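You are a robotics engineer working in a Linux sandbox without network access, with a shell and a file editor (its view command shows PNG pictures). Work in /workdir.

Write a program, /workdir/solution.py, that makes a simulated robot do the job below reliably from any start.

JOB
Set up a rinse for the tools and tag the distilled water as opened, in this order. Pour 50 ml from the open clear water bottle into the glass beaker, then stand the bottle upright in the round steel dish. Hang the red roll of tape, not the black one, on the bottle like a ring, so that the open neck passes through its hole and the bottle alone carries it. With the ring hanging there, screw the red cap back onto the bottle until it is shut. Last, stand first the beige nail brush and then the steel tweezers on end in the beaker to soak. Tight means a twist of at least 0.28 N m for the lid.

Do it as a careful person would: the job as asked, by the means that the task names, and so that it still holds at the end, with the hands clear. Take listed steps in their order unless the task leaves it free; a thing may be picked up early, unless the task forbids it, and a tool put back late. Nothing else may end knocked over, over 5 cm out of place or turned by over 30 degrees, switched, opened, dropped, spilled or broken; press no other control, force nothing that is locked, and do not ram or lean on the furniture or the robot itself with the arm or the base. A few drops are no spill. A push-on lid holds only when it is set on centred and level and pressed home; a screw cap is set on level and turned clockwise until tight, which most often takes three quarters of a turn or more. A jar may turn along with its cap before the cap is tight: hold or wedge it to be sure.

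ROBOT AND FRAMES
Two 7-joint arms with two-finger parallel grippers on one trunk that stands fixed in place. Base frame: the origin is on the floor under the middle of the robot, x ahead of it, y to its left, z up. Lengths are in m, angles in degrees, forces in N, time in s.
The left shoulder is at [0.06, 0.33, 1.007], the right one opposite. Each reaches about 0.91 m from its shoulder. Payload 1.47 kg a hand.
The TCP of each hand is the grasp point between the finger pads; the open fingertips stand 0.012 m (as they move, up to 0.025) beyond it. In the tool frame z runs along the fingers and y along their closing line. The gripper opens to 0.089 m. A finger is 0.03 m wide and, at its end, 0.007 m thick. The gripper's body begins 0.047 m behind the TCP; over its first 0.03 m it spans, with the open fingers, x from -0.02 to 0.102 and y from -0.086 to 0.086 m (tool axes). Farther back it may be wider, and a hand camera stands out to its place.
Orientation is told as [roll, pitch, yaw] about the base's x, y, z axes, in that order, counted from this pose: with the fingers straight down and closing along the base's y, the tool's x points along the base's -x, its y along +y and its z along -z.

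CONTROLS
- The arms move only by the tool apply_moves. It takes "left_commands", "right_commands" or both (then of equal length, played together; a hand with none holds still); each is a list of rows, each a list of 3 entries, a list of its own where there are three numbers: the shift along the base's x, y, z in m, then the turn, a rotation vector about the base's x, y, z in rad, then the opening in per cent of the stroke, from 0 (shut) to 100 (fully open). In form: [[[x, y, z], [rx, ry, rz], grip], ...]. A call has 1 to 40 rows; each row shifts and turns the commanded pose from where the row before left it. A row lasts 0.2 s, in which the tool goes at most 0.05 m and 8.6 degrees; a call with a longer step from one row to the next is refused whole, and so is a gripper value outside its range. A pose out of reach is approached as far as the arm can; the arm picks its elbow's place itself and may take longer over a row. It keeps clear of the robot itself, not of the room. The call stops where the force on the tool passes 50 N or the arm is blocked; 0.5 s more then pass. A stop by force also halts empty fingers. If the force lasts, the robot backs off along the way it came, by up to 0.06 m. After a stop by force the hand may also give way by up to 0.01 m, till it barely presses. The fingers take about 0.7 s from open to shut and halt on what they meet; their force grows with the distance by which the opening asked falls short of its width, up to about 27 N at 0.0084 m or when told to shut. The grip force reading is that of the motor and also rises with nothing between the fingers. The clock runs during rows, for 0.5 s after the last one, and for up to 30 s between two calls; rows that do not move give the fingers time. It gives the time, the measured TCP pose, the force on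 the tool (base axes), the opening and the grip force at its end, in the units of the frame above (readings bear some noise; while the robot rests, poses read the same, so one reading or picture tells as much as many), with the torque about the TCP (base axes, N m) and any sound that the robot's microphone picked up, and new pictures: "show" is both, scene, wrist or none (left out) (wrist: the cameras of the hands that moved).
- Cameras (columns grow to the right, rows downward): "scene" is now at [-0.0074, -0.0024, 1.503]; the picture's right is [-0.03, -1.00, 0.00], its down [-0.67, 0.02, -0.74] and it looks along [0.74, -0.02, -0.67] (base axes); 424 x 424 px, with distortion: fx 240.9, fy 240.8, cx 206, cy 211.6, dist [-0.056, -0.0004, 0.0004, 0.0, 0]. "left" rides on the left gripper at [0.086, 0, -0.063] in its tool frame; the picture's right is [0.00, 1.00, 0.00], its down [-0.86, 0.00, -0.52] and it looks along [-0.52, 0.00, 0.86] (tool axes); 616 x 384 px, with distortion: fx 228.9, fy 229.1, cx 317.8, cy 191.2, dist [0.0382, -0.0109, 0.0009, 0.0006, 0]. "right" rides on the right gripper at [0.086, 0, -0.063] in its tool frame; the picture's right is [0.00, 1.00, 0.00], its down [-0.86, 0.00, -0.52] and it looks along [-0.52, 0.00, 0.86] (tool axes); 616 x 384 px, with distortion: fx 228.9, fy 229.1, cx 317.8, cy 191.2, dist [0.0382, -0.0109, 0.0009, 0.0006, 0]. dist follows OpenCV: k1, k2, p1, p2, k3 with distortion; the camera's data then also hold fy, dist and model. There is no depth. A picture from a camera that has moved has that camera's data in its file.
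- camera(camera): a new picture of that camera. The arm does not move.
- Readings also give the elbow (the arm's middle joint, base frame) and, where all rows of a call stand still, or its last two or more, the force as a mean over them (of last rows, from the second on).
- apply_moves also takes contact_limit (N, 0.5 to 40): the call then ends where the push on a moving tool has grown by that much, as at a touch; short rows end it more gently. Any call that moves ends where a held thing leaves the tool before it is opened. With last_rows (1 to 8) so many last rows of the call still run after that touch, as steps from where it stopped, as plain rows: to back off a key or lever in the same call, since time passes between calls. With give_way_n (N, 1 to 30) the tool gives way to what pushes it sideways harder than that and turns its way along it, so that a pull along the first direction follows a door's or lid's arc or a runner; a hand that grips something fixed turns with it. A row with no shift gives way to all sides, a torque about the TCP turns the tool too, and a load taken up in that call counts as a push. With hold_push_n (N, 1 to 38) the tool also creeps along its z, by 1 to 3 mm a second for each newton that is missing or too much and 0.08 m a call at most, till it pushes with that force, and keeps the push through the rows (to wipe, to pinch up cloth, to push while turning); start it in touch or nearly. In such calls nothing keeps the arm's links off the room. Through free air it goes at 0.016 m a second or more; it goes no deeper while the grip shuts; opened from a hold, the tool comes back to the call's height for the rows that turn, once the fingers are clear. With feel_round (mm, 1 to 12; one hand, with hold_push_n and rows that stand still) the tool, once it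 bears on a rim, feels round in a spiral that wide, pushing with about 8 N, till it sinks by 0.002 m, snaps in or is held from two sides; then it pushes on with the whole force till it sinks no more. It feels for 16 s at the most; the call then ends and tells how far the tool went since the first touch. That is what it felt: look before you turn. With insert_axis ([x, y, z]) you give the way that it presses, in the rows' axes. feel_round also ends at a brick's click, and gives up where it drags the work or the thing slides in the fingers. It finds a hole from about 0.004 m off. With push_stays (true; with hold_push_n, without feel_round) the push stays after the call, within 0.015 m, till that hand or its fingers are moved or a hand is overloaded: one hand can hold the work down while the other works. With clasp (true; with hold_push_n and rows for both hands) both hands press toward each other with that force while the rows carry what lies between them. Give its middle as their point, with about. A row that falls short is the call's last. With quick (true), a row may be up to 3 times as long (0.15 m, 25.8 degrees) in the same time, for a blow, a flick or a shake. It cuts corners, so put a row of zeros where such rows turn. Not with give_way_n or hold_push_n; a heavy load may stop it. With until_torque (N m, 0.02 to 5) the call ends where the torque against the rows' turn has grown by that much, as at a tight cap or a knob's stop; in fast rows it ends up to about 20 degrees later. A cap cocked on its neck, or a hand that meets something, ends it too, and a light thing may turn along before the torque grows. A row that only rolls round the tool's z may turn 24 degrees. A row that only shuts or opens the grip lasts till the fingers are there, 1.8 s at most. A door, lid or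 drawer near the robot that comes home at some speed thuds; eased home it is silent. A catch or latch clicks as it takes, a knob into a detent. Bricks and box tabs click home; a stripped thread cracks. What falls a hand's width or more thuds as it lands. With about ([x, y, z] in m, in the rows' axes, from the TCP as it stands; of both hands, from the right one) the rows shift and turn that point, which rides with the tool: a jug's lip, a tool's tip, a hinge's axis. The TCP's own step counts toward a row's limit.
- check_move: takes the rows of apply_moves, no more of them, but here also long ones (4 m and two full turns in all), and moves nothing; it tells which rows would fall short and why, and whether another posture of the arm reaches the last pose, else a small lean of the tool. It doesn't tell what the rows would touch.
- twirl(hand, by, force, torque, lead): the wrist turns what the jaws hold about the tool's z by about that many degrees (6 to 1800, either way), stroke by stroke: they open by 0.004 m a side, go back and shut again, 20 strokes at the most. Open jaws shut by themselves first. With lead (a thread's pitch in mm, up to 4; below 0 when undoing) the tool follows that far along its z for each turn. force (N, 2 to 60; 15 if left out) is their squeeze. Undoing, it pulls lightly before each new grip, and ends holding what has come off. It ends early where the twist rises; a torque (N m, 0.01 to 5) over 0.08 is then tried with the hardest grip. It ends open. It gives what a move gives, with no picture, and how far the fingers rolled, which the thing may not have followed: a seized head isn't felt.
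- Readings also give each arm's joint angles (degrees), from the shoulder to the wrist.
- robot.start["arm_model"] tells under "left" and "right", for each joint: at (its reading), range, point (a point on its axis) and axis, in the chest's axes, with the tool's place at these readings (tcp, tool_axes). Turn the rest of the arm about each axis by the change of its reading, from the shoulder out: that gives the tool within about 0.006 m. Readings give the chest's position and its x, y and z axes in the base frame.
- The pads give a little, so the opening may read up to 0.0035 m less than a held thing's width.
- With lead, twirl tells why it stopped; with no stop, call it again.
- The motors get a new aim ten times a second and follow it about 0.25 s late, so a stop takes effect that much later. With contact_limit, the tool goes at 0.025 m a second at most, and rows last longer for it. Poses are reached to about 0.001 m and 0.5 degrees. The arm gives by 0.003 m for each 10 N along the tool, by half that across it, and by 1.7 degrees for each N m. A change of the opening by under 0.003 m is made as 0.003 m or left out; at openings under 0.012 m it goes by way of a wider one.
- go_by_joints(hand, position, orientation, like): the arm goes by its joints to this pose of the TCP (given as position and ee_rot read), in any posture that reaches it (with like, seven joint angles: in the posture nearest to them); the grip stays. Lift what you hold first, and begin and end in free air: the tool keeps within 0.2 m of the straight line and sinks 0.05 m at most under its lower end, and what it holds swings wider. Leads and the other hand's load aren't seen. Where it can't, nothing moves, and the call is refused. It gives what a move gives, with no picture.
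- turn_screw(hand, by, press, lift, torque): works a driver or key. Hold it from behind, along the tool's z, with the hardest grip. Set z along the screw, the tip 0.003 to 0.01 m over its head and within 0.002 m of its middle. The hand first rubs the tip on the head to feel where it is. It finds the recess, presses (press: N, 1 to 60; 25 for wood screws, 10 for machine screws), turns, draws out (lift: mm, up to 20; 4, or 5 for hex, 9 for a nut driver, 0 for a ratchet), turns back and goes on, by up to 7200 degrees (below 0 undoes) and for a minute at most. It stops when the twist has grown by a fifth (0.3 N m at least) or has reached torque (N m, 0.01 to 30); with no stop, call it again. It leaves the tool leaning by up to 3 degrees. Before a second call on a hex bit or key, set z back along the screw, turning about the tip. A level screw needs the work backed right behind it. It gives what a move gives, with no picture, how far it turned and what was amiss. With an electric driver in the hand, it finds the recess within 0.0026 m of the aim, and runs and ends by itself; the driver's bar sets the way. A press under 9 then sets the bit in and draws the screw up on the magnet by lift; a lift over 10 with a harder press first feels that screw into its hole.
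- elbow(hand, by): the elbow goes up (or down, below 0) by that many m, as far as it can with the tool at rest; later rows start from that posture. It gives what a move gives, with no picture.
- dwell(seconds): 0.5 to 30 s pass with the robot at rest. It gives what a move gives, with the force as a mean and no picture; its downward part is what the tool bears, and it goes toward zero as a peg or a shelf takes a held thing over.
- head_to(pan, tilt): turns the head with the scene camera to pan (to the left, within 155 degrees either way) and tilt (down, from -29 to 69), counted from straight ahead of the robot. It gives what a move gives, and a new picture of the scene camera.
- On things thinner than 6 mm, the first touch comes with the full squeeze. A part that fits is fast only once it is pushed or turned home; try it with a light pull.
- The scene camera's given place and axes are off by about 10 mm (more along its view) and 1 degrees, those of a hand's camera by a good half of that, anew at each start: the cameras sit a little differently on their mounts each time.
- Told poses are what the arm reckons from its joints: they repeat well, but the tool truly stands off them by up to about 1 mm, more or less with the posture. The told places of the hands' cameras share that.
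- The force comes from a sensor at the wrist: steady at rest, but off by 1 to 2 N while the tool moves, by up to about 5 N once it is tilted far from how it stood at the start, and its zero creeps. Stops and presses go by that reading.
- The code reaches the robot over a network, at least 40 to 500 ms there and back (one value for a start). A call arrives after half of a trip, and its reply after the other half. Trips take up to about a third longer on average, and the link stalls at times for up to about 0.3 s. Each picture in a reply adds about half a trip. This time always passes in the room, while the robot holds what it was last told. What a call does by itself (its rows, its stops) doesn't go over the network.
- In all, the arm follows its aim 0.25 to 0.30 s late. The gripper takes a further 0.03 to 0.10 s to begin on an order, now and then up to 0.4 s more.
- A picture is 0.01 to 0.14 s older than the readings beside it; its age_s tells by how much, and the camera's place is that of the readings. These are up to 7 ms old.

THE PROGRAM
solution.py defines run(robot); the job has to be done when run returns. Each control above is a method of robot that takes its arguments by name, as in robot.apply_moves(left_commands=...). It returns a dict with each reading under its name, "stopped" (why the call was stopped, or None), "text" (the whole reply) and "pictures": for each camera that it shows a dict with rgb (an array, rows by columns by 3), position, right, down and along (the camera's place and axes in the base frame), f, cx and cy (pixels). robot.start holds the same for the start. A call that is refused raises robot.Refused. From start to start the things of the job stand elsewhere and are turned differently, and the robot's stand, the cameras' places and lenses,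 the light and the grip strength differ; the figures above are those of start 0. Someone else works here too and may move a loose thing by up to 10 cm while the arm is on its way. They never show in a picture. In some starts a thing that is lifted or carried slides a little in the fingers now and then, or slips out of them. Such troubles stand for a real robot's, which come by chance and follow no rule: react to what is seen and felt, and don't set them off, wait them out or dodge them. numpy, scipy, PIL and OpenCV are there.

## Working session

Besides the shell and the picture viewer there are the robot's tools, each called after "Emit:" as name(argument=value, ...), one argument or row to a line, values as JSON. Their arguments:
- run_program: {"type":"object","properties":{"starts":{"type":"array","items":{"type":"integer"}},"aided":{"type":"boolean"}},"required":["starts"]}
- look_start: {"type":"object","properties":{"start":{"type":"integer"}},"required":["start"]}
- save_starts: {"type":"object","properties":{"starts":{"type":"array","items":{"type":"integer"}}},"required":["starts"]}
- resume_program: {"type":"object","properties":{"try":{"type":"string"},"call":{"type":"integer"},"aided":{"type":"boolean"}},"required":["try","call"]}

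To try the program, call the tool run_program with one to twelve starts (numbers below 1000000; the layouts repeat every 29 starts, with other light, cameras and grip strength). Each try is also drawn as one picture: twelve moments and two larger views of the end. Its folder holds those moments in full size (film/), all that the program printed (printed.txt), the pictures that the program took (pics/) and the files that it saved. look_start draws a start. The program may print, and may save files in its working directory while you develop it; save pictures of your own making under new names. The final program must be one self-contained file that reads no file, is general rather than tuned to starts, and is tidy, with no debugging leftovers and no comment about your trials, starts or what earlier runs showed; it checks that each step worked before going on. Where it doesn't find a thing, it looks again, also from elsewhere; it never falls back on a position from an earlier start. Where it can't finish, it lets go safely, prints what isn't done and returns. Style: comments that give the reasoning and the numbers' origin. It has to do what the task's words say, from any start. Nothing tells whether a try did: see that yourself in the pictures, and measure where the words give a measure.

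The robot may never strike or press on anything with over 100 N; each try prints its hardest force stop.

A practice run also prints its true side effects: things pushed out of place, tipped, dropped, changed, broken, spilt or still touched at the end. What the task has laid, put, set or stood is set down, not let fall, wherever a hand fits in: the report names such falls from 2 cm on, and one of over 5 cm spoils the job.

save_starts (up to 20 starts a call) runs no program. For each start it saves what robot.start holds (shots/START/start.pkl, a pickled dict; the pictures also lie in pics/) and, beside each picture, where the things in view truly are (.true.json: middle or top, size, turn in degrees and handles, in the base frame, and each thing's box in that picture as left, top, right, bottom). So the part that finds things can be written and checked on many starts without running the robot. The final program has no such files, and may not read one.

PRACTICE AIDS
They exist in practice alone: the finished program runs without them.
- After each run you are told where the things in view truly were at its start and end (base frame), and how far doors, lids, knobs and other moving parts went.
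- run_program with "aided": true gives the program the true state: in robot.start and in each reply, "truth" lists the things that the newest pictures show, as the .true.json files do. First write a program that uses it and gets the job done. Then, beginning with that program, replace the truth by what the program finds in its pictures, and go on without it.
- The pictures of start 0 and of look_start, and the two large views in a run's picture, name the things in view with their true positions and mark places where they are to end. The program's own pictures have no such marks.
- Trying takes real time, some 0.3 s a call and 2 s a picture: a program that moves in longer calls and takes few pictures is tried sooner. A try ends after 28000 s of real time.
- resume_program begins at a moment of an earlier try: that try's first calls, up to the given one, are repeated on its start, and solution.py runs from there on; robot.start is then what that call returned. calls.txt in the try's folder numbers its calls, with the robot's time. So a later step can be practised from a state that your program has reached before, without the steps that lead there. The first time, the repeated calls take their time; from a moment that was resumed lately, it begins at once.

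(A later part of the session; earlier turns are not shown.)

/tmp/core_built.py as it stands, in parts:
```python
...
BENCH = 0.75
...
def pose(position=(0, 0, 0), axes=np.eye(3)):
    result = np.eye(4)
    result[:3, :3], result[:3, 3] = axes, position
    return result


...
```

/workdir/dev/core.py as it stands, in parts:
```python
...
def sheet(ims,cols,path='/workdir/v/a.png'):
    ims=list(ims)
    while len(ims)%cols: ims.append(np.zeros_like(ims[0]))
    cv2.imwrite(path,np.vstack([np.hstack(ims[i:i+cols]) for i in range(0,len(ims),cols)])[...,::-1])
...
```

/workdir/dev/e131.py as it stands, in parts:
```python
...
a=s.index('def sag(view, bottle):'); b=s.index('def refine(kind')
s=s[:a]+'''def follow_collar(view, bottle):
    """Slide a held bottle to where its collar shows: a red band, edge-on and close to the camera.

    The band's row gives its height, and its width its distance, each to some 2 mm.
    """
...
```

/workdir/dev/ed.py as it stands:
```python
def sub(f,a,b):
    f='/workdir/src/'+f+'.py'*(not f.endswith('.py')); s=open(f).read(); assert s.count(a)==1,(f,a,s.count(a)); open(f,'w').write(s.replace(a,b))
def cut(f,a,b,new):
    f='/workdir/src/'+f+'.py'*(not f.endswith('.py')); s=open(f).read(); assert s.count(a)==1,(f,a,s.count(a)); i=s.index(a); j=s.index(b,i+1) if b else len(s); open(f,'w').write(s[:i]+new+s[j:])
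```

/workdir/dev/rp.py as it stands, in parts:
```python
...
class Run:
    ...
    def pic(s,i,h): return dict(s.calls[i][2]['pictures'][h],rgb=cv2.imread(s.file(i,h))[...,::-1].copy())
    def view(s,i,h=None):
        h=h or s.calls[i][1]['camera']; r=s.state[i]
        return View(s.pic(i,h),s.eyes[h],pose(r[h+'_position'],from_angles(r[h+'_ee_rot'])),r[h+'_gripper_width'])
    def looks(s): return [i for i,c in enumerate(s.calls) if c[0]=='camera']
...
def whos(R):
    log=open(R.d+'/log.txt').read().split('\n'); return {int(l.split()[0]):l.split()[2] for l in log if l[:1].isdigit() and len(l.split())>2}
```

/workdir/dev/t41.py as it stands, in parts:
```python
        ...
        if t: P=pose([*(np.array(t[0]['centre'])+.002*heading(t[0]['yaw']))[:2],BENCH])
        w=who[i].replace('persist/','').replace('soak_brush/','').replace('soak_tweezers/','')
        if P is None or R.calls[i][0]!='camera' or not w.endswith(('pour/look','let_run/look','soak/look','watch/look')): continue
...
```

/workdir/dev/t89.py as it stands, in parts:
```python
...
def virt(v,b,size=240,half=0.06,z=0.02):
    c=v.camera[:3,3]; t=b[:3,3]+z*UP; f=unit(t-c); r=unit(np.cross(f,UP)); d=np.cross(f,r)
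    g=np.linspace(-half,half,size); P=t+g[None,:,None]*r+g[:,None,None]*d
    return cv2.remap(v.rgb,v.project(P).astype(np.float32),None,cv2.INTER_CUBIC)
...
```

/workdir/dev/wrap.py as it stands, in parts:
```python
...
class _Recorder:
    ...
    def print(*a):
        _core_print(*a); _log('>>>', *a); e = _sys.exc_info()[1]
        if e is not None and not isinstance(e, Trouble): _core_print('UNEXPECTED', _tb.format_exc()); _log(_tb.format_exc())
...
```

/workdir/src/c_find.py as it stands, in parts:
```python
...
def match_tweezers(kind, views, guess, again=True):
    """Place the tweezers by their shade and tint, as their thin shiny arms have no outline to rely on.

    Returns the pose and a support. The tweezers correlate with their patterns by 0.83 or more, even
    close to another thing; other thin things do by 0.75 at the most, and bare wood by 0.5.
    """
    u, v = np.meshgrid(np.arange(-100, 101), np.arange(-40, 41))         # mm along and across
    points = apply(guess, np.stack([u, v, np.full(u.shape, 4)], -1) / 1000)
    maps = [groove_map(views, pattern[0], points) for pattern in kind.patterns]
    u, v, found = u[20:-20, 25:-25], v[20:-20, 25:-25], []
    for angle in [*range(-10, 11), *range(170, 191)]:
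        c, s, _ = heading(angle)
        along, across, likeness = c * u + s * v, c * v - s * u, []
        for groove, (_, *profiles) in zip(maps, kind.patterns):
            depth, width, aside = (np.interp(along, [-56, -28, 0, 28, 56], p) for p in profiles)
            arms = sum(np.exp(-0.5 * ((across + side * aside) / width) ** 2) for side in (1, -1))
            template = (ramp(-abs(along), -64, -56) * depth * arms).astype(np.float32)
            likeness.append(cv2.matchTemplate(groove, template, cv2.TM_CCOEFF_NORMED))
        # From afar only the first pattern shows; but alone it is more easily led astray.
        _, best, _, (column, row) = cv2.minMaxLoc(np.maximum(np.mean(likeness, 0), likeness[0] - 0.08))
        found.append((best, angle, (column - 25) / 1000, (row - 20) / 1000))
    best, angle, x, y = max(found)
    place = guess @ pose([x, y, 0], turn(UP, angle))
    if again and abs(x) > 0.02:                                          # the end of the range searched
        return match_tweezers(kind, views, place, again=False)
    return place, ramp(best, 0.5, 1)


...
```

View /workdir/v/a.png

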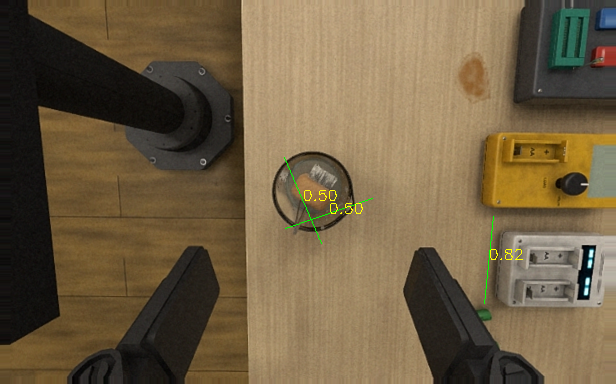

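```bash
cd /workdir/dev; export OMP_NUM_THREADS=1 OPENBLAS_NUM_THREADS=1; cat > e1.py <<'E'
from ed import *
sub('c_find',"likeness[0] - 0.08","likeness[0] - 0.13")
sub('c_find',"""        # From afar only the first pattern shows; but alone it is more easily led astray.
""","""        # From afar only the first pattern shows, and a shadow along a box fits that by up to 0.92.
""")
sub('c_find',"""    Returns the pose and a support. The tweezers correlate with their patterns by 0.83 or more, even
    close to another thing; other thin things do by 0.75 at the most, and bare wood by 0.5.
""","""    Returns the pose and a support. The tweezers correlate with their patterns by 0.83 or more, even
    close to another thing; other thin things do by 0.73 at the most, and bare wood by 0.5.
""")
E
PYTHONPATH=. python3 e1.py; (python3 t155.py 0 >/tmp/o0 & python3 t155.py 1 > /tmp/o1; wait); cat /tmp/o0 /tmp/o1 | tail -n +27 | cut -c1-110 | awk 'NR<19 && NR%2==1'; cat /tmp/o0 /tmp/o1 | grep survey | awk '{print $3, $6}' | sort | head -8;  cat /tmp/o0 /tmp/o1 | grep survey | awk '{print $(NF-1), $1}' | sort | tail -4; ls; cat fake.py | head -40
```

```text
236 [(0.58, 324, -1, 0.63), (0.48, 131, 0, 0.65), (0.46, 2, 1, 0.89)]
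239 [(0.58, 23, 1, 0.77), (0.54, 325, -1, 0.62), (0.51, 463, 0, 0.65)]
242 [(0.69, 3, 1, 0.87), (0.64, 155, -1, 0.53), (0.47, 289, 1, 0.63)]
245 [(0.51, 323, -1, 0.62), (0.43, 336, -1, 0.55), (0.38, 311, 0, 0.52)]
261 [(0.57, 325, -1, 0.63), (0.49, 129, 0, 0.66), (0.44, 129, 0, 0.68)]
264 [(0.72, 30, 1, 0.73), (0.56, 456, 0, 0.63), (0.53, 291, 1, 0.65)]
267 [(0.71, 2, 1, 0.88), (0.6, 150, -1, 0.54), (0.43, 2, 1, 0.88)]
386 [(0.76, 9, 1, 0.78), (0.67, 462, 0, 0.64), (0.58, 462, 1, 0.6)]
411 [(0.59, 323, -1, 0.63), (0.52, 2, 1, 0.88), (0.47, 131, 0, 0.66)]
0.84 0.67
0.85 0.69
0.85 0.69
0.85 0.7
0.85 0.7
0.85 0.7
0.85 0.7
0.86 0.67
0.67 031_start345
0.68 032_start351
0.77 031_start348
0.96 031_start351
all.sh
black.json
cal.py
cal2.pkl
calout.pkl
capdark.pkl
core.py
dips.pkl
e1.py
e131.py
e132.py
e133.py
e134.py
e2.py
e3.py
e4.py
e5.py
e6.py
e60.py
e61.py
e62.py
e63.py
e64.py
e65.py
e66.py
e_dish.py
e_drop.py
e_gauge.py
e_gauge2.py
e_level.py
e_slip.py
e_tip.py
e_tip2.py
e_weigh.py
ed.py
endpics.py
fake.py
filled.pkl
flat.pkl
ih.py
inhand.py
lg.sh
mk_e1.py
mont.py
pics.py
rect.py
risk.sh
rp.py
sm.sh
smoke.py
t1.py
t10.py
t100.py
t101.py
t102.py
t103.py
t104.py
t11.py
t110.py
t111.py
t112.py
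t113.py
t114.py
t115.py
t116.py
t117.py
t118.py
t119.py
t12.py
t120.py
t121.py
t122.py
t123.py
t124.py
t125.py
t126.py
t127.py
t128.py
t129.py
t13.py
t130.py
t131.py
t132.py
t133.py
t134.py
t135.py
t136.py
t137.py
t14.py
t140.py
t141.py
t142.py
t143.py
t144.py
t145.py
t146.py
t147.py
t148.py
t149.py
t15.py
t150.py
t151.py
t152.py
t153.py
t154.py
t155.py
t156.py
t157.py
t16.py
t17.py
t18.py
t19.py
t2.py
t20.py
t21.py
t22.py
t23.py
t24.py
t25.py
t26.py
t27.py
t28.py
t29.py
t3.py
t30.py
t31.py
t32.py
t33.py
t34.py
t35.py
t36.py
t37.py
t38.py
t39.py
t4.py
t40.py
t41.py
t42.py
t43.py
t44.py
t45.py
t46.py
t47.py
t48.py
t49.py
t5.py
t50.py
t51.py
t52.py
t53.py
t54.py
t55.py
t56.py
t57.py
t58.py
t59.py
t6.py
t60.py
t61.py
t62.py
t63.py
t64.py
t65.py
t66.py
t67.py
t68.py
t69.py
t7.py
t70.py
t71.py
t72.py
t73.py
t74.py
t75.py
t76.py
t77.py
t8.py
t80.py
t81.py
t82.py
t83.py
t84.py
t85.py
t86.py
t87.py
t88.py
t89.py
t9.py
t90.py
t91.py
t92.py
t93.py
t94.py
t95.py
t96.py
t97.py
t98.py
t99.py
tw.pkl
wrap.py
xlib.py
# kinematic stand-in for the robot: tests planning and flow without rendering
from core import *
import traceback
def layout(i):
    T={}
    for c in ['scene','left','right']:
        for t in json.load(open(f'/workdir/shots/{i}/pics/000_{c}.true.json'))['things']: T[t['name']]=t
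    P={}
    for k,n in NAMES.items():
        t=T.get(n,T.get('lab '+n))
        if t: P[k]=pose([*t.get('centre',t.get('top'))[:2],BENCH],turn(UP,t['yaw']*k.long))
    low=min(p[0,3] for k,p in P.items()); edge=0.45 if low<0.525 else 0.5 if low<0.575 else 0.55
    if CAP not in P:
        d=P[DISH][:3,3]; x=edge+0.08; P[CAP]=pose([x,d[1]-np.sqrt(max(0.14**2-(d[0]-x)**2,0)),BENCH])
    P[BLACK_TAPE]=pose([*json.load(open('/workdir/dev/black.json')).get(str(i),[edge+.125,.9]),BENCH])
    return P,edge
class FakeView:
    def __init__(s,picture,eye,tool,width): s.eye=eye; s.tool=tool; s.camera=tool@pose([.086,0,-.063])
    def without(s,b): return s
class Fake:
    class Refused(Exception): pass
    def __init__(s,i,moves=0,seed=0):
        s.start=st=pickle.load(open(f'/workdir/shots/{i}/start.pkl','rb')); s.P,s.edge=layout(i); s.rng=np.random.default_rng(seed*100+i)
        s.arm={h:Arm(st,h) for h in HANDS}; s.q={h:np.radians(st[h+'_joint angles']) for h in HANDS}; s.w={h:0.089 for h in HANDS}; s.held={h:None for h in HANDS}
        s.t=0; s.poured=0; pre=s.rng.choice(7,int(os.environ.get('R',0)),replace=False) if 'R' in os.environ else []
        for j in pre: s.shove(KINDS[j])
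        s.notes=[]; s.movable=set(s.rng.choice(7,moves,replace=False)); s.ncalls=0; s.swings=0; s.fixed=set(); s.carry={}
    def tool(s,h): return s.arm[h].forward(s.q[h][None])[0][0]
    def reply(s,**kw):
        r=dict(t=s.t,stopped=None,text='',pictures={h:None for h in HANDS}); s.ncalls+=1
        for h in HANDS:
            T=s.tool(h); W=(2.25-s.poured*ML)*(s.held[h] is not None and s.held[h][0] is BOTTLE)
            r.update({h+'_position':T[:3,3],h+'_ee_rot':to_angles(T[:3,:3]),h+'_gripper_width':s.w[h],h+'_joint angles':np.degrees(s.q[h]),h+'_ft_force':np.array([0,0,-W+s.rng.normal()*.04]),h+'_torque':np.zeros(3),h+'_mean force':np.array([0,0,-W+s.rng.normal()*.012])})
        r.update(kw); return r
    def shove(s,k,far=(.05,.1),spin=0,gap=.015,start=None):
        cols=lambda k,p:np.array([[*apply(p,x*X)[:2],r] for x,r,h in k.columns])
        for _ in range(300):
            p=shifted(s.P[k] if start is None else start,heading(s.rng.uniform(0,360))*s.rng.uniform(*far))@pose(axes=turn(UP,spin*s.rng.uniform(-180,180))); a=cols(k,p)
            if s.edge+k.radius*.6<p[0,3]<min(0.78,s.edge+0.3) and -0.52<p[1,3]<0.63 and all((np.linalg.norm(a[:,None,:2]-b[:,:2],axis=2)-a[:,2:]-b[:,2]).min()>gap for o,q in s.P.items() if o is not k for b in [cols(o,q)]): s.P[k]=p; break
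    def tick(s,dt):
```

```bash
cd /workdir/dev; export OMP_NUM_THREADS=1 OPENBLAS_NUM_THREADS=1; cat endpics.py; python3 endpics.py 032
```

```text
# the last picture of the beaker of each run
from t89 import *
out=[]
for d in sorted(sum((glob.glob(f'/workdir/runs/{a}*') for a in sys.argv[1:]),[])):
    log=open(d+'/log.txt').read()
    if '>>> done' not in log: continue
    R=Run(d); m=re.findall(r'fit beaker [01]\.\d\d at \((.*?),(.*?),',log)[-1]; b=pose([float(m[0])/1000,float(m[1])/1000,BENCH])
    im=virt(R.view(R.looks()[-1]),b,300,0.085,0.08); cv2.putText(im,d.split('/')[-1],(2,14),0,.5,(255,0,0)); out.append(im)
sheet(out,6 if len(out)>8 else 4)
```

View /workdir/v/a.png

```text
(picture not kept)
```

```bash
cd /workdir; sed -n '1,/    def soak(/p' src/f_job.py
```

```text
# ------------------------------------------------------------------------------------- pouring

AMOUNT = 50.0                # ml
ENOUGH = AMOUNT - 2          # as the shortest run lets out about 4 ml
ML = 0.00981                 # what a millilitre of water weighs
EMPTY_BOTTLE = 0.5           # N; with it, the model below has 2.25 N begin to run at 92 degrees
RISE = 0.000298              # of the water for each ml: the beaker's 25 ml marks are 7.45 mm apart
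SIP, DRAUGHT = 2.5, 28.0     # the least and the most to aim for in one run; it may give half as much again
FIRST_SEEN = 3.0             # ml; a thinner film shows only as a few glints
WATER = replace(BEAKER, outlines=[Outline(circle(0.0327, 0, 60), 'redness', -0.008)])


def first_drop(weight):
    """The tilt at which a bottle of this weight begins to run: where its water reaches the lip."""
    heights, step = np.linspace(0.003, BOTTLE_H, 120, retstep=True)
    radii = np.interp(heights, [SHOULDER_H, NECK_H], [BOTTLE_R - 0.001, MOUTH_R - 0.003])
    tilts = np.arange(110, 30, -0.5)
    level = radii[-1] - (BOTTLE_H - heights) / np.tan(np.radians(tilts))[:, None]
    level = np.clip(level / radii, -1, 1)
    kept = (radii ** 2 * (np.arccos(level) - level * np.sqrt(1 - level ** 2))).sum(1) * step * 1e6
    return np.interp((weight - EMPTY_BOTTLE) / ML, kept, tilts)


def gauge(view, beaker):
    """The ml in the beaker, read from the height of the water's greenish surface; or None.

    The error in the beaker's place shifts all readings from one viewpoint alike, by some 3 ml.
    The surface has a redness 0.03 to 0.04 below that of its surroundings, the dry floor 0.018 at most.
    """
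    facing = pose(beaker[:3, 3], turn(UP, bearing(beaker[:3, 3] - view.camera[:3, 3])))
    spread = np.array([0, 0.004, 0.01, 0, 0, 0])
    surface, support = max((fit(WATER, [view], shifted(facing, height * UP), spread)
                            for height in (0.006, 0.013, 0.02)), key=lambda fitted: fitted[1])
    inside, outside = (np.median(sample(view.redness, view.project(apply(surface, circle(radius)))))
                       for radius in (0.026, 0.042))
    if support < 0.65 or outside - inside < 0.023:
        return None
    return (surface[2, 3] - beaker[2, 3] - BEAKER_FLOOR) / RISE


def likelihood(error, spread):
    """Near to a normal density, but with tails that a stray reading cannot empty."""
    return (1 + (error / spread) ** 2 / 6) ** -3.5


class Stream:
    """How much has run out: many guesses at how the bottle runs, weighed against what is measured.

    As gauged on this bottle, each degree beyond the first drop lets out 30 ml in the end, and
    what is still to come falls off with a time constant of 5.6 s.
    """
    PER_DEGREE, FADE = 30, 5.6

    def __init__(self, onset):
        self.chance = np.random.default_rng(0)
        off, (a, b) = self.chance.uniform(-3, 3, 40000), self.chance.normal(size=(2, 40000))
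        self.onset, self.weights = onset + off, likelihood(off, 0.25)
        self.per_degree, self.fade = self.PER_DEGREE * np.exp(0.1 * a), self.FADE * np.exp(0.15 * b)
        self.out = np.zeros(len(off))
        self.gauge_error = None  # of the readings from the present viewpoint

    def mean(self, values):
        return np.average(values, weights=self.weights)

    @property
    def amount(self):
        return self.mean(self.out)

    def begin(self):
        """Each new grasp has its own slant in the pads, and each new viewpoint its own error."""
        self.onset += self.chance.normal(0, 0.25, len(self.onset))
        self.gauge_error = None

    def to_come(self, tilt):
        return np.maximum(self.per_degree * (tilt - self.onset) - self.out, 0)

    def tilt_for(self, more):
        """The tilt that would let out so much more in the end."""
        return self.mean(self.onset + (self.out + more) / self.per_degree)

    def seconds_for(self, more, tilt):
        """A tilt that falls short is not made up for by time, as the wrist may yet creep on."""
        return -self.FADE * np.log(1 - more / max(self.mean(self.to_come(tilt)), 1.1 * more + 5))

    def ran(self, tilt, seconds):
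        self.out += self.to_come(tilt) * (1 - np.exp(-seconds / self.fade))
        self.onset += 0.06 * self.chance.standard_t(3, len(self.onset))  # the bottle shifts in the pads

    def weighed(self, loss):
        self.weights *= likelihood(loss - self.out, 5)

    def gauged(self, reading):
        """The first reading comes soon after the last dry one, which brackets the gauge's error."""
        too_little = 1 - ramp(self.out, FIRST_SEEN - 2, FIRST_SEEN + 2)
        if reading is None:
            self.weights *= too_little + 0.2                             # or the picture was poor
            return
        if self.gauge_error is None:
            self.weights *= (1.01 - too_little) * likelihood(reading - self.out, 3.5)
            self.gauge_error = np.clip(reading - self.amount, -10, 10)
        else:
            self.weights *= likelihood(reading - self.gauge_error - self.out, 1.5)
        self.out[:] = reading - self.gauge_error


# ------------------------------------------------------------------------------------- the job

HOLD_H = 0.11                    # where the bottle is held for its cap, clear of the other hand
RING_H = 0.202                   # the tape's underside, once it rests on the bottle's shoulder
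CAP_SET_H = 0.227                # the cap's rim, once it is set on the thread


class Job(Cell):
    """The steps. Each can be begun again after a Trouble, and then does what is still missing."""

    def __init__(self, robot):
        super().__init__(robot)
        self.stream = None       # what is known of the water that has run out
        self.tare = 0.0          # what the right hand weighs when it is empty
        self.standing = None     # how the last tool was stood, in the beaker's axes
        self.gap = None          # from the beaker's axis to the room beside the brush

    def dish_poses(self, azimuth):
        """With the bottle over the dish, where its foot clears the beaker too, and down in it."""
        hand, dish = self.right, self.where(DISH)
        down = pose(dish[:3, 3] + DISH_FLOOR * UP, hand.upright(2, azimuth))
        return hand.carrying(at_height(down, BENCH + BEAKER_H + 0.02)), hand.carrying(down)

    def within_reach(self, dish):
        """The nearest place in which the right hand can stand the bottle and the left one cap it.

        The distances from the shoulders are 2.5 cm less than the arms' models allow for that.
        """
        for hand, reach in ((self.right, 0.875), (self.left, 0.62)):
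            out = (dish[:3, 3] - hand.arm.points[0]) * [1, 1, 0]
            dish = shifted(dish, -unit(out) * max(np.linalg.norm(out) - reach, 0))
        return dish

    def draw_dish_near(self):
        """If the dish is out of reach, the left hand hooks its shut fingers in and draws it back."""
        hand, dish = self.left, self.where(DISH)
        pull = difference(dish, self.within_reach(dish))[0]
        if np.linalg.norm(pull) < 0.018:
            return
        with suppress(NoWay):
            self.park(self.right)
        options = []
        for yaw, pitch in product(range(0, 360, 30), (0, 20, -20)):
            tips = pose(dish[:3, 3] + (DISH_FLOOR + 0.012) * UP, from_angles([0, pitch, yaw]))
            tool = shifted(backed(tips, tip_reach(0)), 0.025 * unit(pull))
            end = shifted(tool, pull + 0.027 * unit(pull))       # they meet the wall 0.052 from its middle
            options.append(Option([Leg(backed(tool, 0.09), 0)] + [
                Leg(p, 0, near=(DISH,)) for p in (tool, end, shifted(end, 0.08 * UP - 0.02 * unit(pull)))],
                abs(pitch) / 50))
        over, down, end, out = (leg.tool for leg in self.go(hand, options, 'to the dish').legs)
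        self.confirm(DISH, hand.look())
        hand.way_out = [over]
        if hand.touch(down, step=0.005) > 0.004:
            raise Trouble('the fingers met something on their way into the dish')
        hand.way_out = [out]
        hand.move(end, step=0.008)
        self.places[DISH] = shifted(dish, pull)

    def take_bottle(self):
        hand = self.right
        if hand.holds is BOTTLE:
            return
        bottle, dish = self.where(BOTTLE), self.within_reach(self.where(DISH))

        def then(tool):
            # The posture cannot be changed later, so it has to allow the pour and the dish too.
            lifted = shifted(tool, 0.13 * UP)
            over = pose([*dish[:2, 3], lifted[2, 3]],
                        axes_from(heading(bearing(dish[:3, 3] - hand.arm.points[0]) + 5), UP))
            return [Leg(p, 0.07, near=(BOTTLE,))
                    for p in (lifted, lifted @ pose(axes=turn(UP, 105)), lifted, over)]

        self.reach_for(hand, BOTTLE, side_grasps(GRASP_H, bearing(bottle[:3, 3] - hand.arm.points[0])),
                       then)
        self.tare = hand.weight()
        self.lift(hand, BOTTLE)

    def spout(self, azimuth, tilt, back=0.0):
        """The tool's pose that holds the bottle at this tilt, with its lip over the beaker.

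        The heights keep the bottle's side 2 cm from the rim. Drawn back, the hand is higher than the
        beaker; the camera sees all of the rim from 8 cm back, and the water too from 16 cm.
        """
        hand, along, right = self.right, heading(azimuth), heading(azimuth - 90)
        roll = turn(along, tilt)
        height = np.interp(tilt, [0, 45, 70, 80, 90], [0.27, 0.19, 0.06, 0.035, 0.022])
        lip = self.where(BEAKER)[:3, 3] + (BEAKER_H + height) * UP - 0.005 * right
        if back:
            lip += 0.03 * right - back * along + np.interp(tilt, [45, 70], [0, 0.065]) * UP
        return hand.carrying(pose(lip - roll @ (BOTTLE_H * UP + MOUTH_R * right),
                                  roll @ hand.upright(2, azimuth)))

    def pour(self):
        hand = self.right
        self.take_bottle()
        onset = first_drop(hand.weight() - self.tare)
        self.stream = self.stream or Stream(onset)
        self.where(BEAKER)
        self.park(self.left)
        rest = onset - 3 - 0.15 * abs(onset - 92)       # the model is surest near 92 degrees
        steep = min(70, rest - 10)

        def lead_in(azimuth):
            return [self.spout(azimuth, tilt, 0.08) for tilt in (0, steep * 0.65, steep)]

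        options = []
        for azimuth in range(-30, 81, 10):
            legs = [hand.leg(tool) for tool in lead_in(azimuth) + [self.spout(azimuth, steep, 0.16)]]
            legs += [hand.leg(self.spout(azimuth, tilt), (BEAKER,)) for tilt in (steep, onset + 6)]
            options.append(Option(legs, abs(azimuth - 15) / 100, azimuth))
        azimuth = self.go(hand, options, 'to the beaker').note
        hand.way_out = lead_in(azimuth)[::-1]
        hand.move(*lead_in(azimuth)[1:], step=0.03, degrees=6)
        self.confirm(BEAKER, hand.look(), trust=0.4)
        self.fill(azimuth, (steep, (steep + rest) / 2, rest))
        print(f'poured {self.stream.amount:.0f} ml')
        hand.back_out()

    def fill(self, azimuth, tilts):
        """Let out a little at a time, and draw back in between to see how high the water stands."""
        hand, stream, way_out = self.right, self.stream, self.right.way_out
        beaker, viewpoint = self.places[BEAKER], self.spout(azimuth, tilts[0], 0.16)
        stream.begin()
        full = None
        for runs in range(15):
            hand.move(viewpoint, step=0.025)
            hand.way_out = way_out
            view = hand.look()
            self.glance(view)
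            stream.gauged(gauge(view, beaker))
            if stream.amount > ENOUGH:
                return
            hand.way_out = [self.spout(azimuth, tilts[0])] + way_out
            hand.move(*(self.spout(azimuth, tilt) for tilt in tilts), step=0.02, degrees=3)
            weight = hand.weight()
            full = full or weight + stream.amount * ML
            stream.weighed((full - weight) / ML)
            self.glimpse(BEAKER, hand.look())
            hand.move(self.spout(azimuth, tilts[-1]))
            # Sips until the water shows; then four fifths of what is missing, as a run may give more.
            unsure = runs == 0 or (stream.gauge_error is None and stream.amount < 10)
            if stream.amount < ENOUGH:
                self.let_run(azimuth, tilts[-1],
                             min(SIP if unsure else DRAUGHT, 0.8 * (AMOUNT - stream.amount)))
            hand.move(*(self.spout(azimuth, tilt) for tilt in tilts[-2::-1]), step=0.02, degrees=4)
        raise Trouble('no more water comes out of the bottle')

    def let_run(self, azimuth, rest, more):
        """Tilt as if for 8 ml more than is wanted, and back to `rest` in time.

        The wrist misses a tilt by up to 0.3 degrees, so the time follows from the tilt as it reads.
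        Going back at once leaves the water 1.3 s, and each row that stands still 0.2 s more.
        """
        hand, stream = self.right, self.stream
        hand.move(self.spout(azimuth, stream.tilt_for(more + 8)), degrees=3)
        tilt, began = lean(hand.thing), self.readings['t']
        still = max(round((stream.seconds_for(more, tilt) - 1.3) / 0.2), 0)
        hand.move(*[hand.tool] * still, self.spout(azimuth, rest), degrees=3)
        stream.ran(tilt, self.readings['t'] - began)

    def stand_bottle(self):
        if BOTTLE not in self.delivered:
            self.set_in_dish()

        def seen(view):
            views = [self.clear_view(v) for v in (view, self.left.look())]
            place = track(BOTTLE, views, self.places[BOTTLE])
            if place is not None:
                self.places[BOTTLE] = place
            return place is not None

        self.verify(BOTTLE, self.right, shifted(self.where(BOTTLE), SHOULDER_H * UP), seen,
                    'the bottle is not standing in the dish')
        if apart(self.places[BOTTLE], self.places[DISH]) > DISH_FLOOR_R - BOTTLE_R:
            self.delivered.discard(BOTTLE)
            raise Trouble('the bottle is not standing on the flat of the dish')

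    def set_in_dish(self):
        """The bottle hides the dish from its own hand, so the other hand's camera guides it."""
        hand = self.right
        self.take_bottle()
        self.draw_dish_near()
        self.park(self.left)
        options = []
        for azimuth in range(0, 91, 10):
            over, down = self.dish_poses(azimuth)
            legs = [hand.leg(over), hand.leg(down, (DISH,)), Leg(backed(down, 0.13), STROKE, near=(DISH,))]
            options.append(Option(legs, abs(azimuth - 42) / 100, azimuth))
        azimuth = self.go(hand, options, 'to the dish').note
        self.confirm(DISH, self.watch(self.left, self.places[DISH][:3, 3] + DISH_H * UP))
        hand.look()
        over, down = self.dish_poses(azimuth)
        hand.way_out = [over]
        hand.move(shifted(down, (DISH_H - DISH_FLOOR + 0.012) * UP), step=0.025)
        self.confirm(DISH, self.left.look())
        hand.look()
        short = hand.touch(shifted(self.dish_poses(azimuth)[1], -0.012 * UP), step=0.004)
        if not 0.002 < short < 0.022:
            raise Trouble('the bottle did not meet the floor of the dish')
        self.places[BOTTLE] = pose([*hand.thing[:2, 3], BENCH + DISH_FLOOR])
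        self.deliver(hand, BOTTLE, STROKE, backed(hand.tool, 0.13))

    def deliver(self, hand, kind, opening, *way_out):
        self.delivered.add(kind)
        hand.way_out = list(way_out)
        hand.release(opening)
        hand.back_out()

    def on_neck(self, azimuth, height, back=0.0):
        """The left tool's pose with its load on the bottle's axis; `back` is away from the camera."""
        hand, bottle = self.left, self.places[BOTTLE]
        return hand.carrying(pose(bottle[:3, 3] + height * UP - back * heading(azimuth),
                                  hand.upright(0, azimuth)))

    def bring_to_neck(self, lowest, roll=0):
        """Bring the left hand's load over the neck, with the camera looking straight down on it."""
        hand, options = self.left, []
        for azimuth in range(0, 360, 15):
            over = self.on_neck(azimuth, BOTTLE_H + 0.025)
            legs = [hand.leg(self.on_neck(azimuth, BOTTLE_H + 0.04, 0.05))]
            legs += [hand.leg(over @ pose(axes=turn(UP, a)), (BOTTLE,)) for a in (-roll, roll, 0)]
            options.append(Option(legs + [hand.leg(self.on_neck(azimuth, lowest), (BOTTLE,))], 0, azimuth))
        return self.go(hand, options, 'to the neck').note

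    def lower_on_neck(self, azimuth, seat):
        """Lower the load over the neck until it rests. Returns how far above its seat that is."""
        hand = self.left
        hand.move(self.on_neck(azimuth, BOTTLE_H + 0.009), step=0.02)
        hand.way_out = [shifted(hand.tool, 0.03 * UP)]
        hand.look()
        hand.move(self.on_neck(azimuth, BOTTLE_H + 0.004))
        return hand.touch(self.on_neck(azimuth, seat - 0.008)) - 0.008

    def hang_tape(self):
        hand = self.left
        if TAPE not in self.delivered:
            self.where(BOTTLE)
            self.set_upright(hand, TAPE)
            self.take(hand, TAPE, top_grasps(TAPE, 0.005))
            azimuth = self.bring_to_neck(RING_H)
            self.confirm(BOTTLE, hand.look())
            with suppress(Slipped):               # it may well drop over the neck; a look will tell
                if abs(self.lower_on_neck(azimuth, RING_H)) > 0.007:
                    raise Trouble('the tape did not come down on the shoulder of the bottle')
            self.deliver(hand, TAPE, STROKE, self.on_neck(azimuth, BOTTLE_H + 0.025),
                         self.on_neck(azimuth, BOTTLE_H + 0.04, 0.05))
        self.verify(TAPE, hand, shifted(self.places[BOTTLE], RING_H * UP), self.see_ring,
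                    'the tape is not hanging on the bottle')

    def see_ring(self, view):
        """Whether the tape hangs on the bottle. It marks the neck too, to within its 3 mm of play."""
        before = self.places[BOTTLE]
        ring = track(TAPE, [self.clear_view(view)], shifted(before, RING_H * UP))
        if ring is not None:
            self.places[BOTTLE] = shifted(ring, -RING_H * UP)
            if apart(ring, before) > MOVED:
                raise Trouble('the bottle had been moved')
        return ring is not None

    def screw_cap(self):
        hand, helper = self.left, self.right
        if CAP in self.delivered:
            return
        self.set_upright(hand, CAP)
        self.take(hand, CAP, top_grasps(CAP, 0.009))
        azimuth = self.bring_to_neck(CAP_SET_H, roll=60)
        if not self.see_ring(hand.look()):
            raise Trouble('the ring is no longer to be seen on the bottle')
        self.hold_bottle()
        self.see_ring(hand.look())                # the fingers draw the bottle to their middle
        self.set_cap(azimuth)
        self.tighten()
        self.deliver(hand, CAP, GRIPS[CAP].opening, *hand.way_out)
        helper.release(STROKE)
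        helper.back_out()

    def set_cap(self, azimuth):
        hand = self.left
        try:
            if self.lower_on_neck(azimuth, CAP_SET_H) > 0.008:
                hand.play(rows_through([hand.tool] * 3, 0), hold_push_n=5, feel_round=4)
        except Slipped:                           # it may well drop on the neck; the fingers' width tells
            hand.move(opening=GRIPS[CAP].opening)
            hand.touch(self.on_neck(azimuth, CAP_SET_H))
            hand.seize(CAP)
            hand.holds = CAP
        if abs(hand.thing[2, 3] - self.places[BOTTLE][2, 3] - CAP_SET_H) > 0.007:
            raise Trouble('the cap did not come down on the thread')

    def tighten(self):
        """Turn the cap until it resists with 0.4 N m, safely above the 0.28 that count as tight.

        That takes about three quarters of a turn. A cap that is cocked on its thread resists much
        sooner, and is taken off again.
        """
        hand, turned = self.left, dict(hand='left', force=25)
        reply = hand.command('twirl', by=900, torque=0.4, lead=3, **turned)
        if 'torque' not in (reply['stopped'] or '') or abs(reply['fingers rolled']) < 180:
            hand.command('twirl', by=-540, torque=0.6, lead=-3, **turned)
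            raise Trouble('the cap did not screw down tight')

    def hold_bottle(self):
        hand = self.right
        options = [Option([Leg(backed(tool, 0.13, 0.03), STROKE),
                           Leg(tool, STROKE, near=(BOTTLE,))], cost, grasp)
                   for cost, grasp in side_grasps(HOLD_H, 42) for tool in [self.places[BOTTLE] @ grasp]]
        grasp = self.go(hand, options, 'to the bottle').note
        hand.way_out = [backed(self.places[BOTTLE] @ grasp, 0.11), hand.tool]
        self.see_ring(self.left.look())
        hand.move(backed(self.places[BOTTLE] @ grasp, 0.07), step=0.03)
        if hand.touch(self.places[BOTTLE] @ grasp, force=3, step=0.005) > 0.004:
            raise Trouble('the fingers met something on their way to the bottle')
        hand.seize(BOTTLE)

    def on_end(self, size, azimuth, offset, height):
        """The right tool's pose with its load upended, the free end this far over the beaker's floor."""
        hand = self.right
        free = -np.sign(inverse(hand.grasp)[0, 3])
        axes = axes_from(heading(azimuth), -free * UP)
        end = self.places[BEAKER][:3, 3] + offset + (BEAKER_FLOOR + height) * UP
        return hand.carrying(pose(end - axes @ [free * size[0] / 2, 0, size[2] / 2], axes))

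    def soak(self, kind, size, grasps, offset, play):
```

```bash
cd /workdir; ls runs/032_start362 runs/032_start362/film; grep "soak_tweezers\|>>>" runs/032_start362/log.txt | grep -v "weight\|can_reach" | sed 's/persist\///; s/ q\[.*\]//' | cut -c1-170; cd dev; python3 - <<'E'
from rp import *
R=Run('032_start362'); L=R.looks()[-6:]; print(L)
sheet([R.pic(i,R.calls[i][1]['camera'])['rgb'] for i in L],2)
E
```

```text
runs/032_start362:
cal.pkl
calls.pkl
calls.txt
film
film.png
log.txt
pics
printed.txt
solution.py

runs/032_start362/film:
00_0s.png
01_28s.png
02_48s.png
03_72s.png
04_94s.png
05_111s.png
06_146s.png
07_174s.png
08_222s.png
09_283s.png
10_361s.png
11_436s.png
>>> poured 51 ml
193 395.6 soak_tweezers/soak/take/reach_for/close_in/go/move r (590.2,-10.0,890.5) x^60.0 w30.4 F[0.3,0.5,0.4]
194 0.0 soak_tweezers/soak/take/reach_for/close_in/look right
195 397.8 soak_tweezers/soak/take/reach_for/close_in/move r (613.4,-11.4,807.6) x^59.9 w30.4 F[0.4,0.4,0.5]
196 0.0 soak_tweezers/soak/take/reach_for/close_in/look right
197 400.9 soak_tweezers/soak/take/reach_for/close_in/touch r (624.7,-11.7,779.7) x^60.3 w30.0 F[0.2,0.0,1.3]
198 402.3 soak_tweezers/soak/take/lift/seize/move r (624.5,-11.7,779.4) x^60.3 w2.4 F[-0.2,1.3,1.2]
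199 403.9 soak_tweezers/soak/take/lift/back_out/move r (624.3,-11.8,834.2) x^60.3 w2.4 F[0.0,0.2,0.0]
200 0.0 soak_tweezers/soak/take/lift/look right
202 410.5 soak_tweezers/soak/go/move r (536.8,-33.3,1037.8) x^150.2 w2.4 F[0.2,0.3,0.3]
203 0.0 soak_tweezers/soak/look right
204 412.9 soak_tweezers/soak/move r (526.5,24.4,988.7) x^150.2 w2.4 F[0.5,0.4,0.2]
205 0.0 soak_tweezers/soak/look right
206 420.2 soak_tweezers/soak/touch r (527.3,23.7,880.0) x^150.2 w2.4 F[-0.2,0.1,0.6] STOP stopped in row 30 (right hand): the force on the tool changed by as much as was 
207 421.2 soak_tweezers/soak/open_in_beaker/move r (527.1,23.7,880.9) x^150.2 w2.4 F[0.2,0.1,0.3]
208 422.5 soak_tweezers/soak/open_in_beaker/move r (527.2,23.7,881.1) x^150.2 w20.0 F[0.2,0.2,0.3]
209 423.5 soak_tweezers/soak/deliver/release/move r (527.2,23.7,881.1) x^150.2 w20.0 F[0.2,0.1,0.4]
210 425.7 soak_tweezers/soak/deliver/back_out/move r (535.8,-27.7,970.8) x^150.2 w20.0 F[-0.2,0.3,0.3]
212 430.1 soak_tweezers/watch/go/move r (503.0,85.8,951.8) x^65.1 w88.8 F[0.1,0.4,0.5]
213 0.0 soak_tweezers/watch/look right
>>> done
[194, 196, 200, 203, 205, 213]
```

View /workdir/v/a.png

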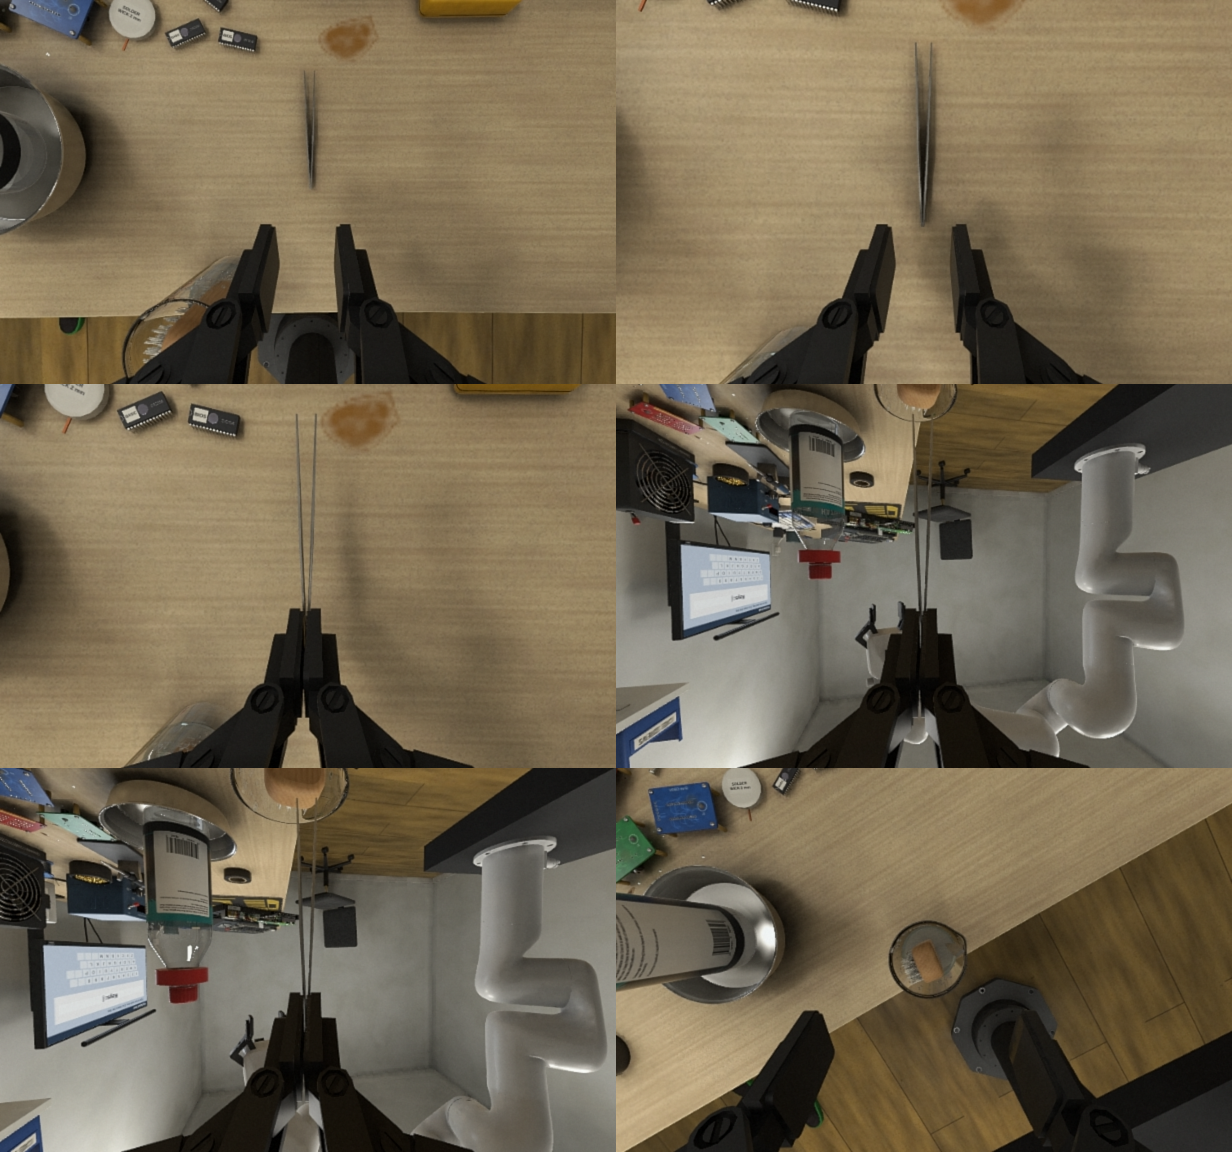

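```bash
cd /workdir/dev; python3 - <<'E'
from rp import *
R=Run('032_start362'); a=R.pic(213,'right')['rgb'][130:250,255:375]; a=cv2.resize(a,None,fx=5,fy=5,interpolation=cv2.INTER_CUBIC)
f=cv2.imread(R.d+'/film.png')[...,::-1]; print(f.shape)
e=cv2.imread(R.d+'/film/11_436s.png')[...,::-1]; print(e.shape)
b=f[-f.shape[0]*45//100:]; b=cv2.resize(b,(1500,int(1500*b.shape[0]/b.shape[1])))
e=cv2.resize(e,(900,600))
cv2.imwrite('/workdir/v/a.png',np.vstack([np.hstack([a,e]),b])[...,::-1])
E
```

```text
(1000, 1280, 3)
(400, 640, 3)
```

View /workdir/v/a.png

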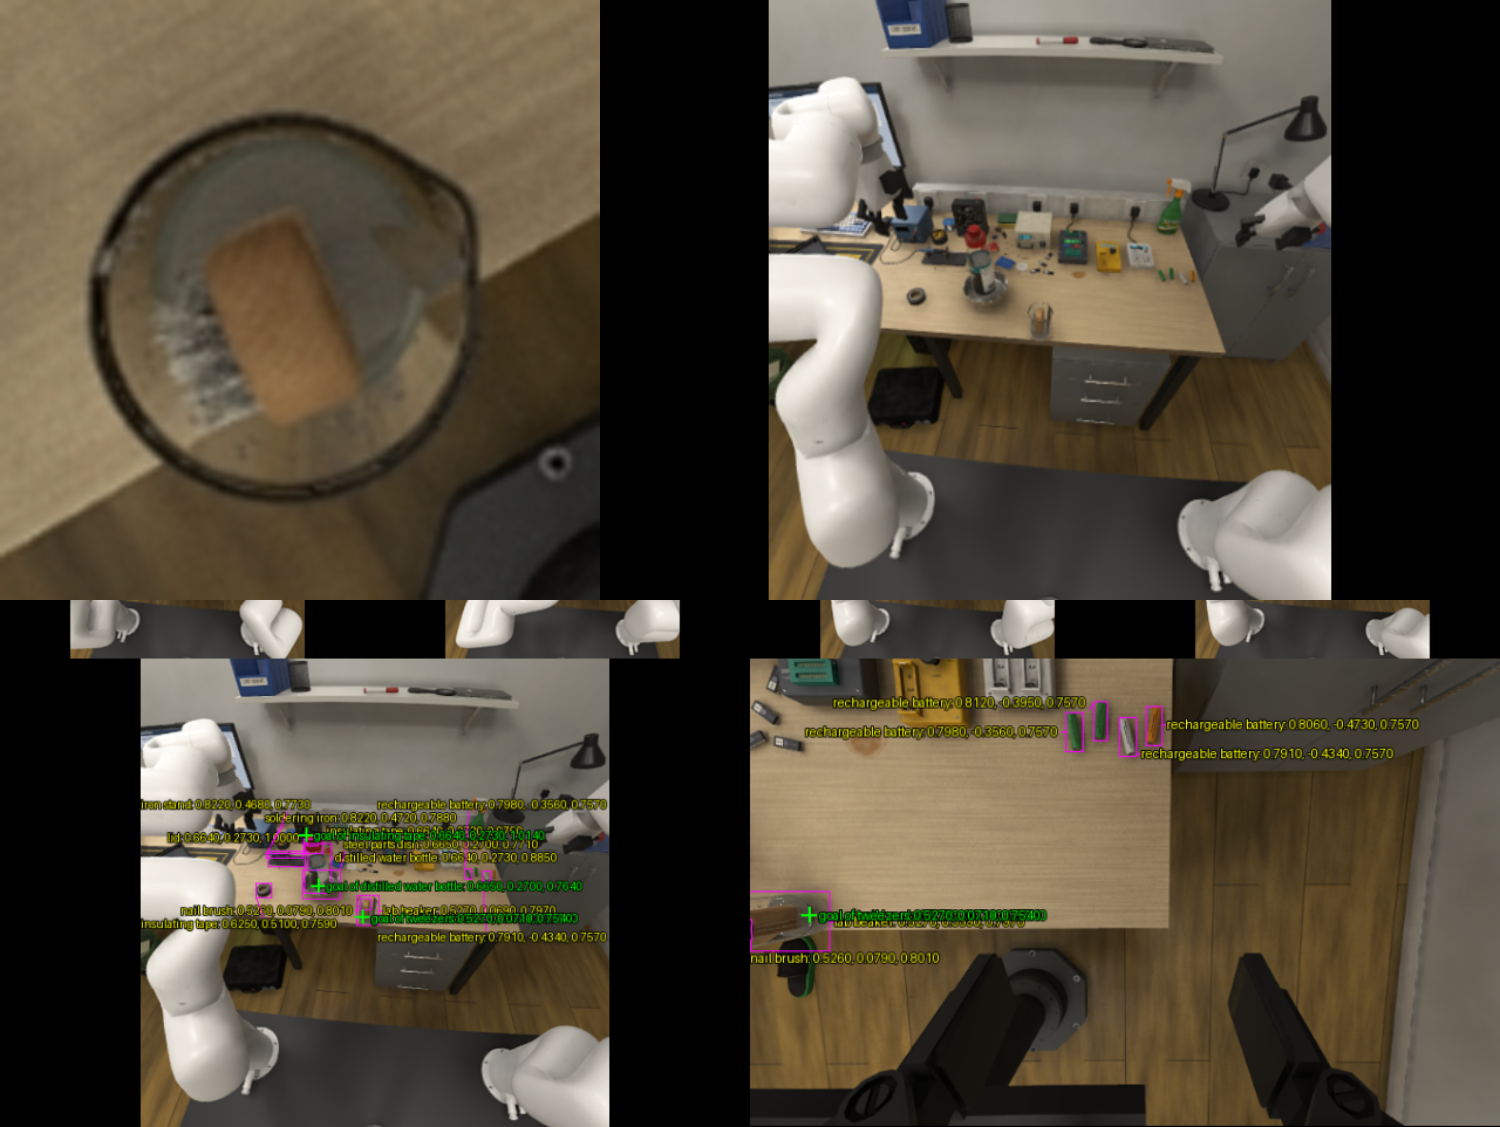

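```bash
cd /workdir/dev; python3 - <<'E'
from rp import *
R=Run('032_start362')
e=cv2.imread(R.d+'/film/11_436s.png')[...,::-1][190:240,285:340]; e=cv2.resize(e,(660,600),interpolation=cv2.INTER_CUBIC)
L=[i for i,w in whos(R).items() if 'soak_brush' in w and w.endswith('watch/look')]; print(L, R.state[L[-1]]['right_position'],R.state[213]['right_position'])
from t89 import virt
b=pose([.527,.071,BENCH])
ims=[virt(R.view(i),b,600,0.06,0.08) for i in (L[-1],213)]
cv2.imwrite('/workdir/v/a.png',np.hstack([e]+ims)[...,::-1])
E
```

```text
[191] [0.5015, 0.0861, 0.9512] [0.503, 0.0858, 0.9518]
```

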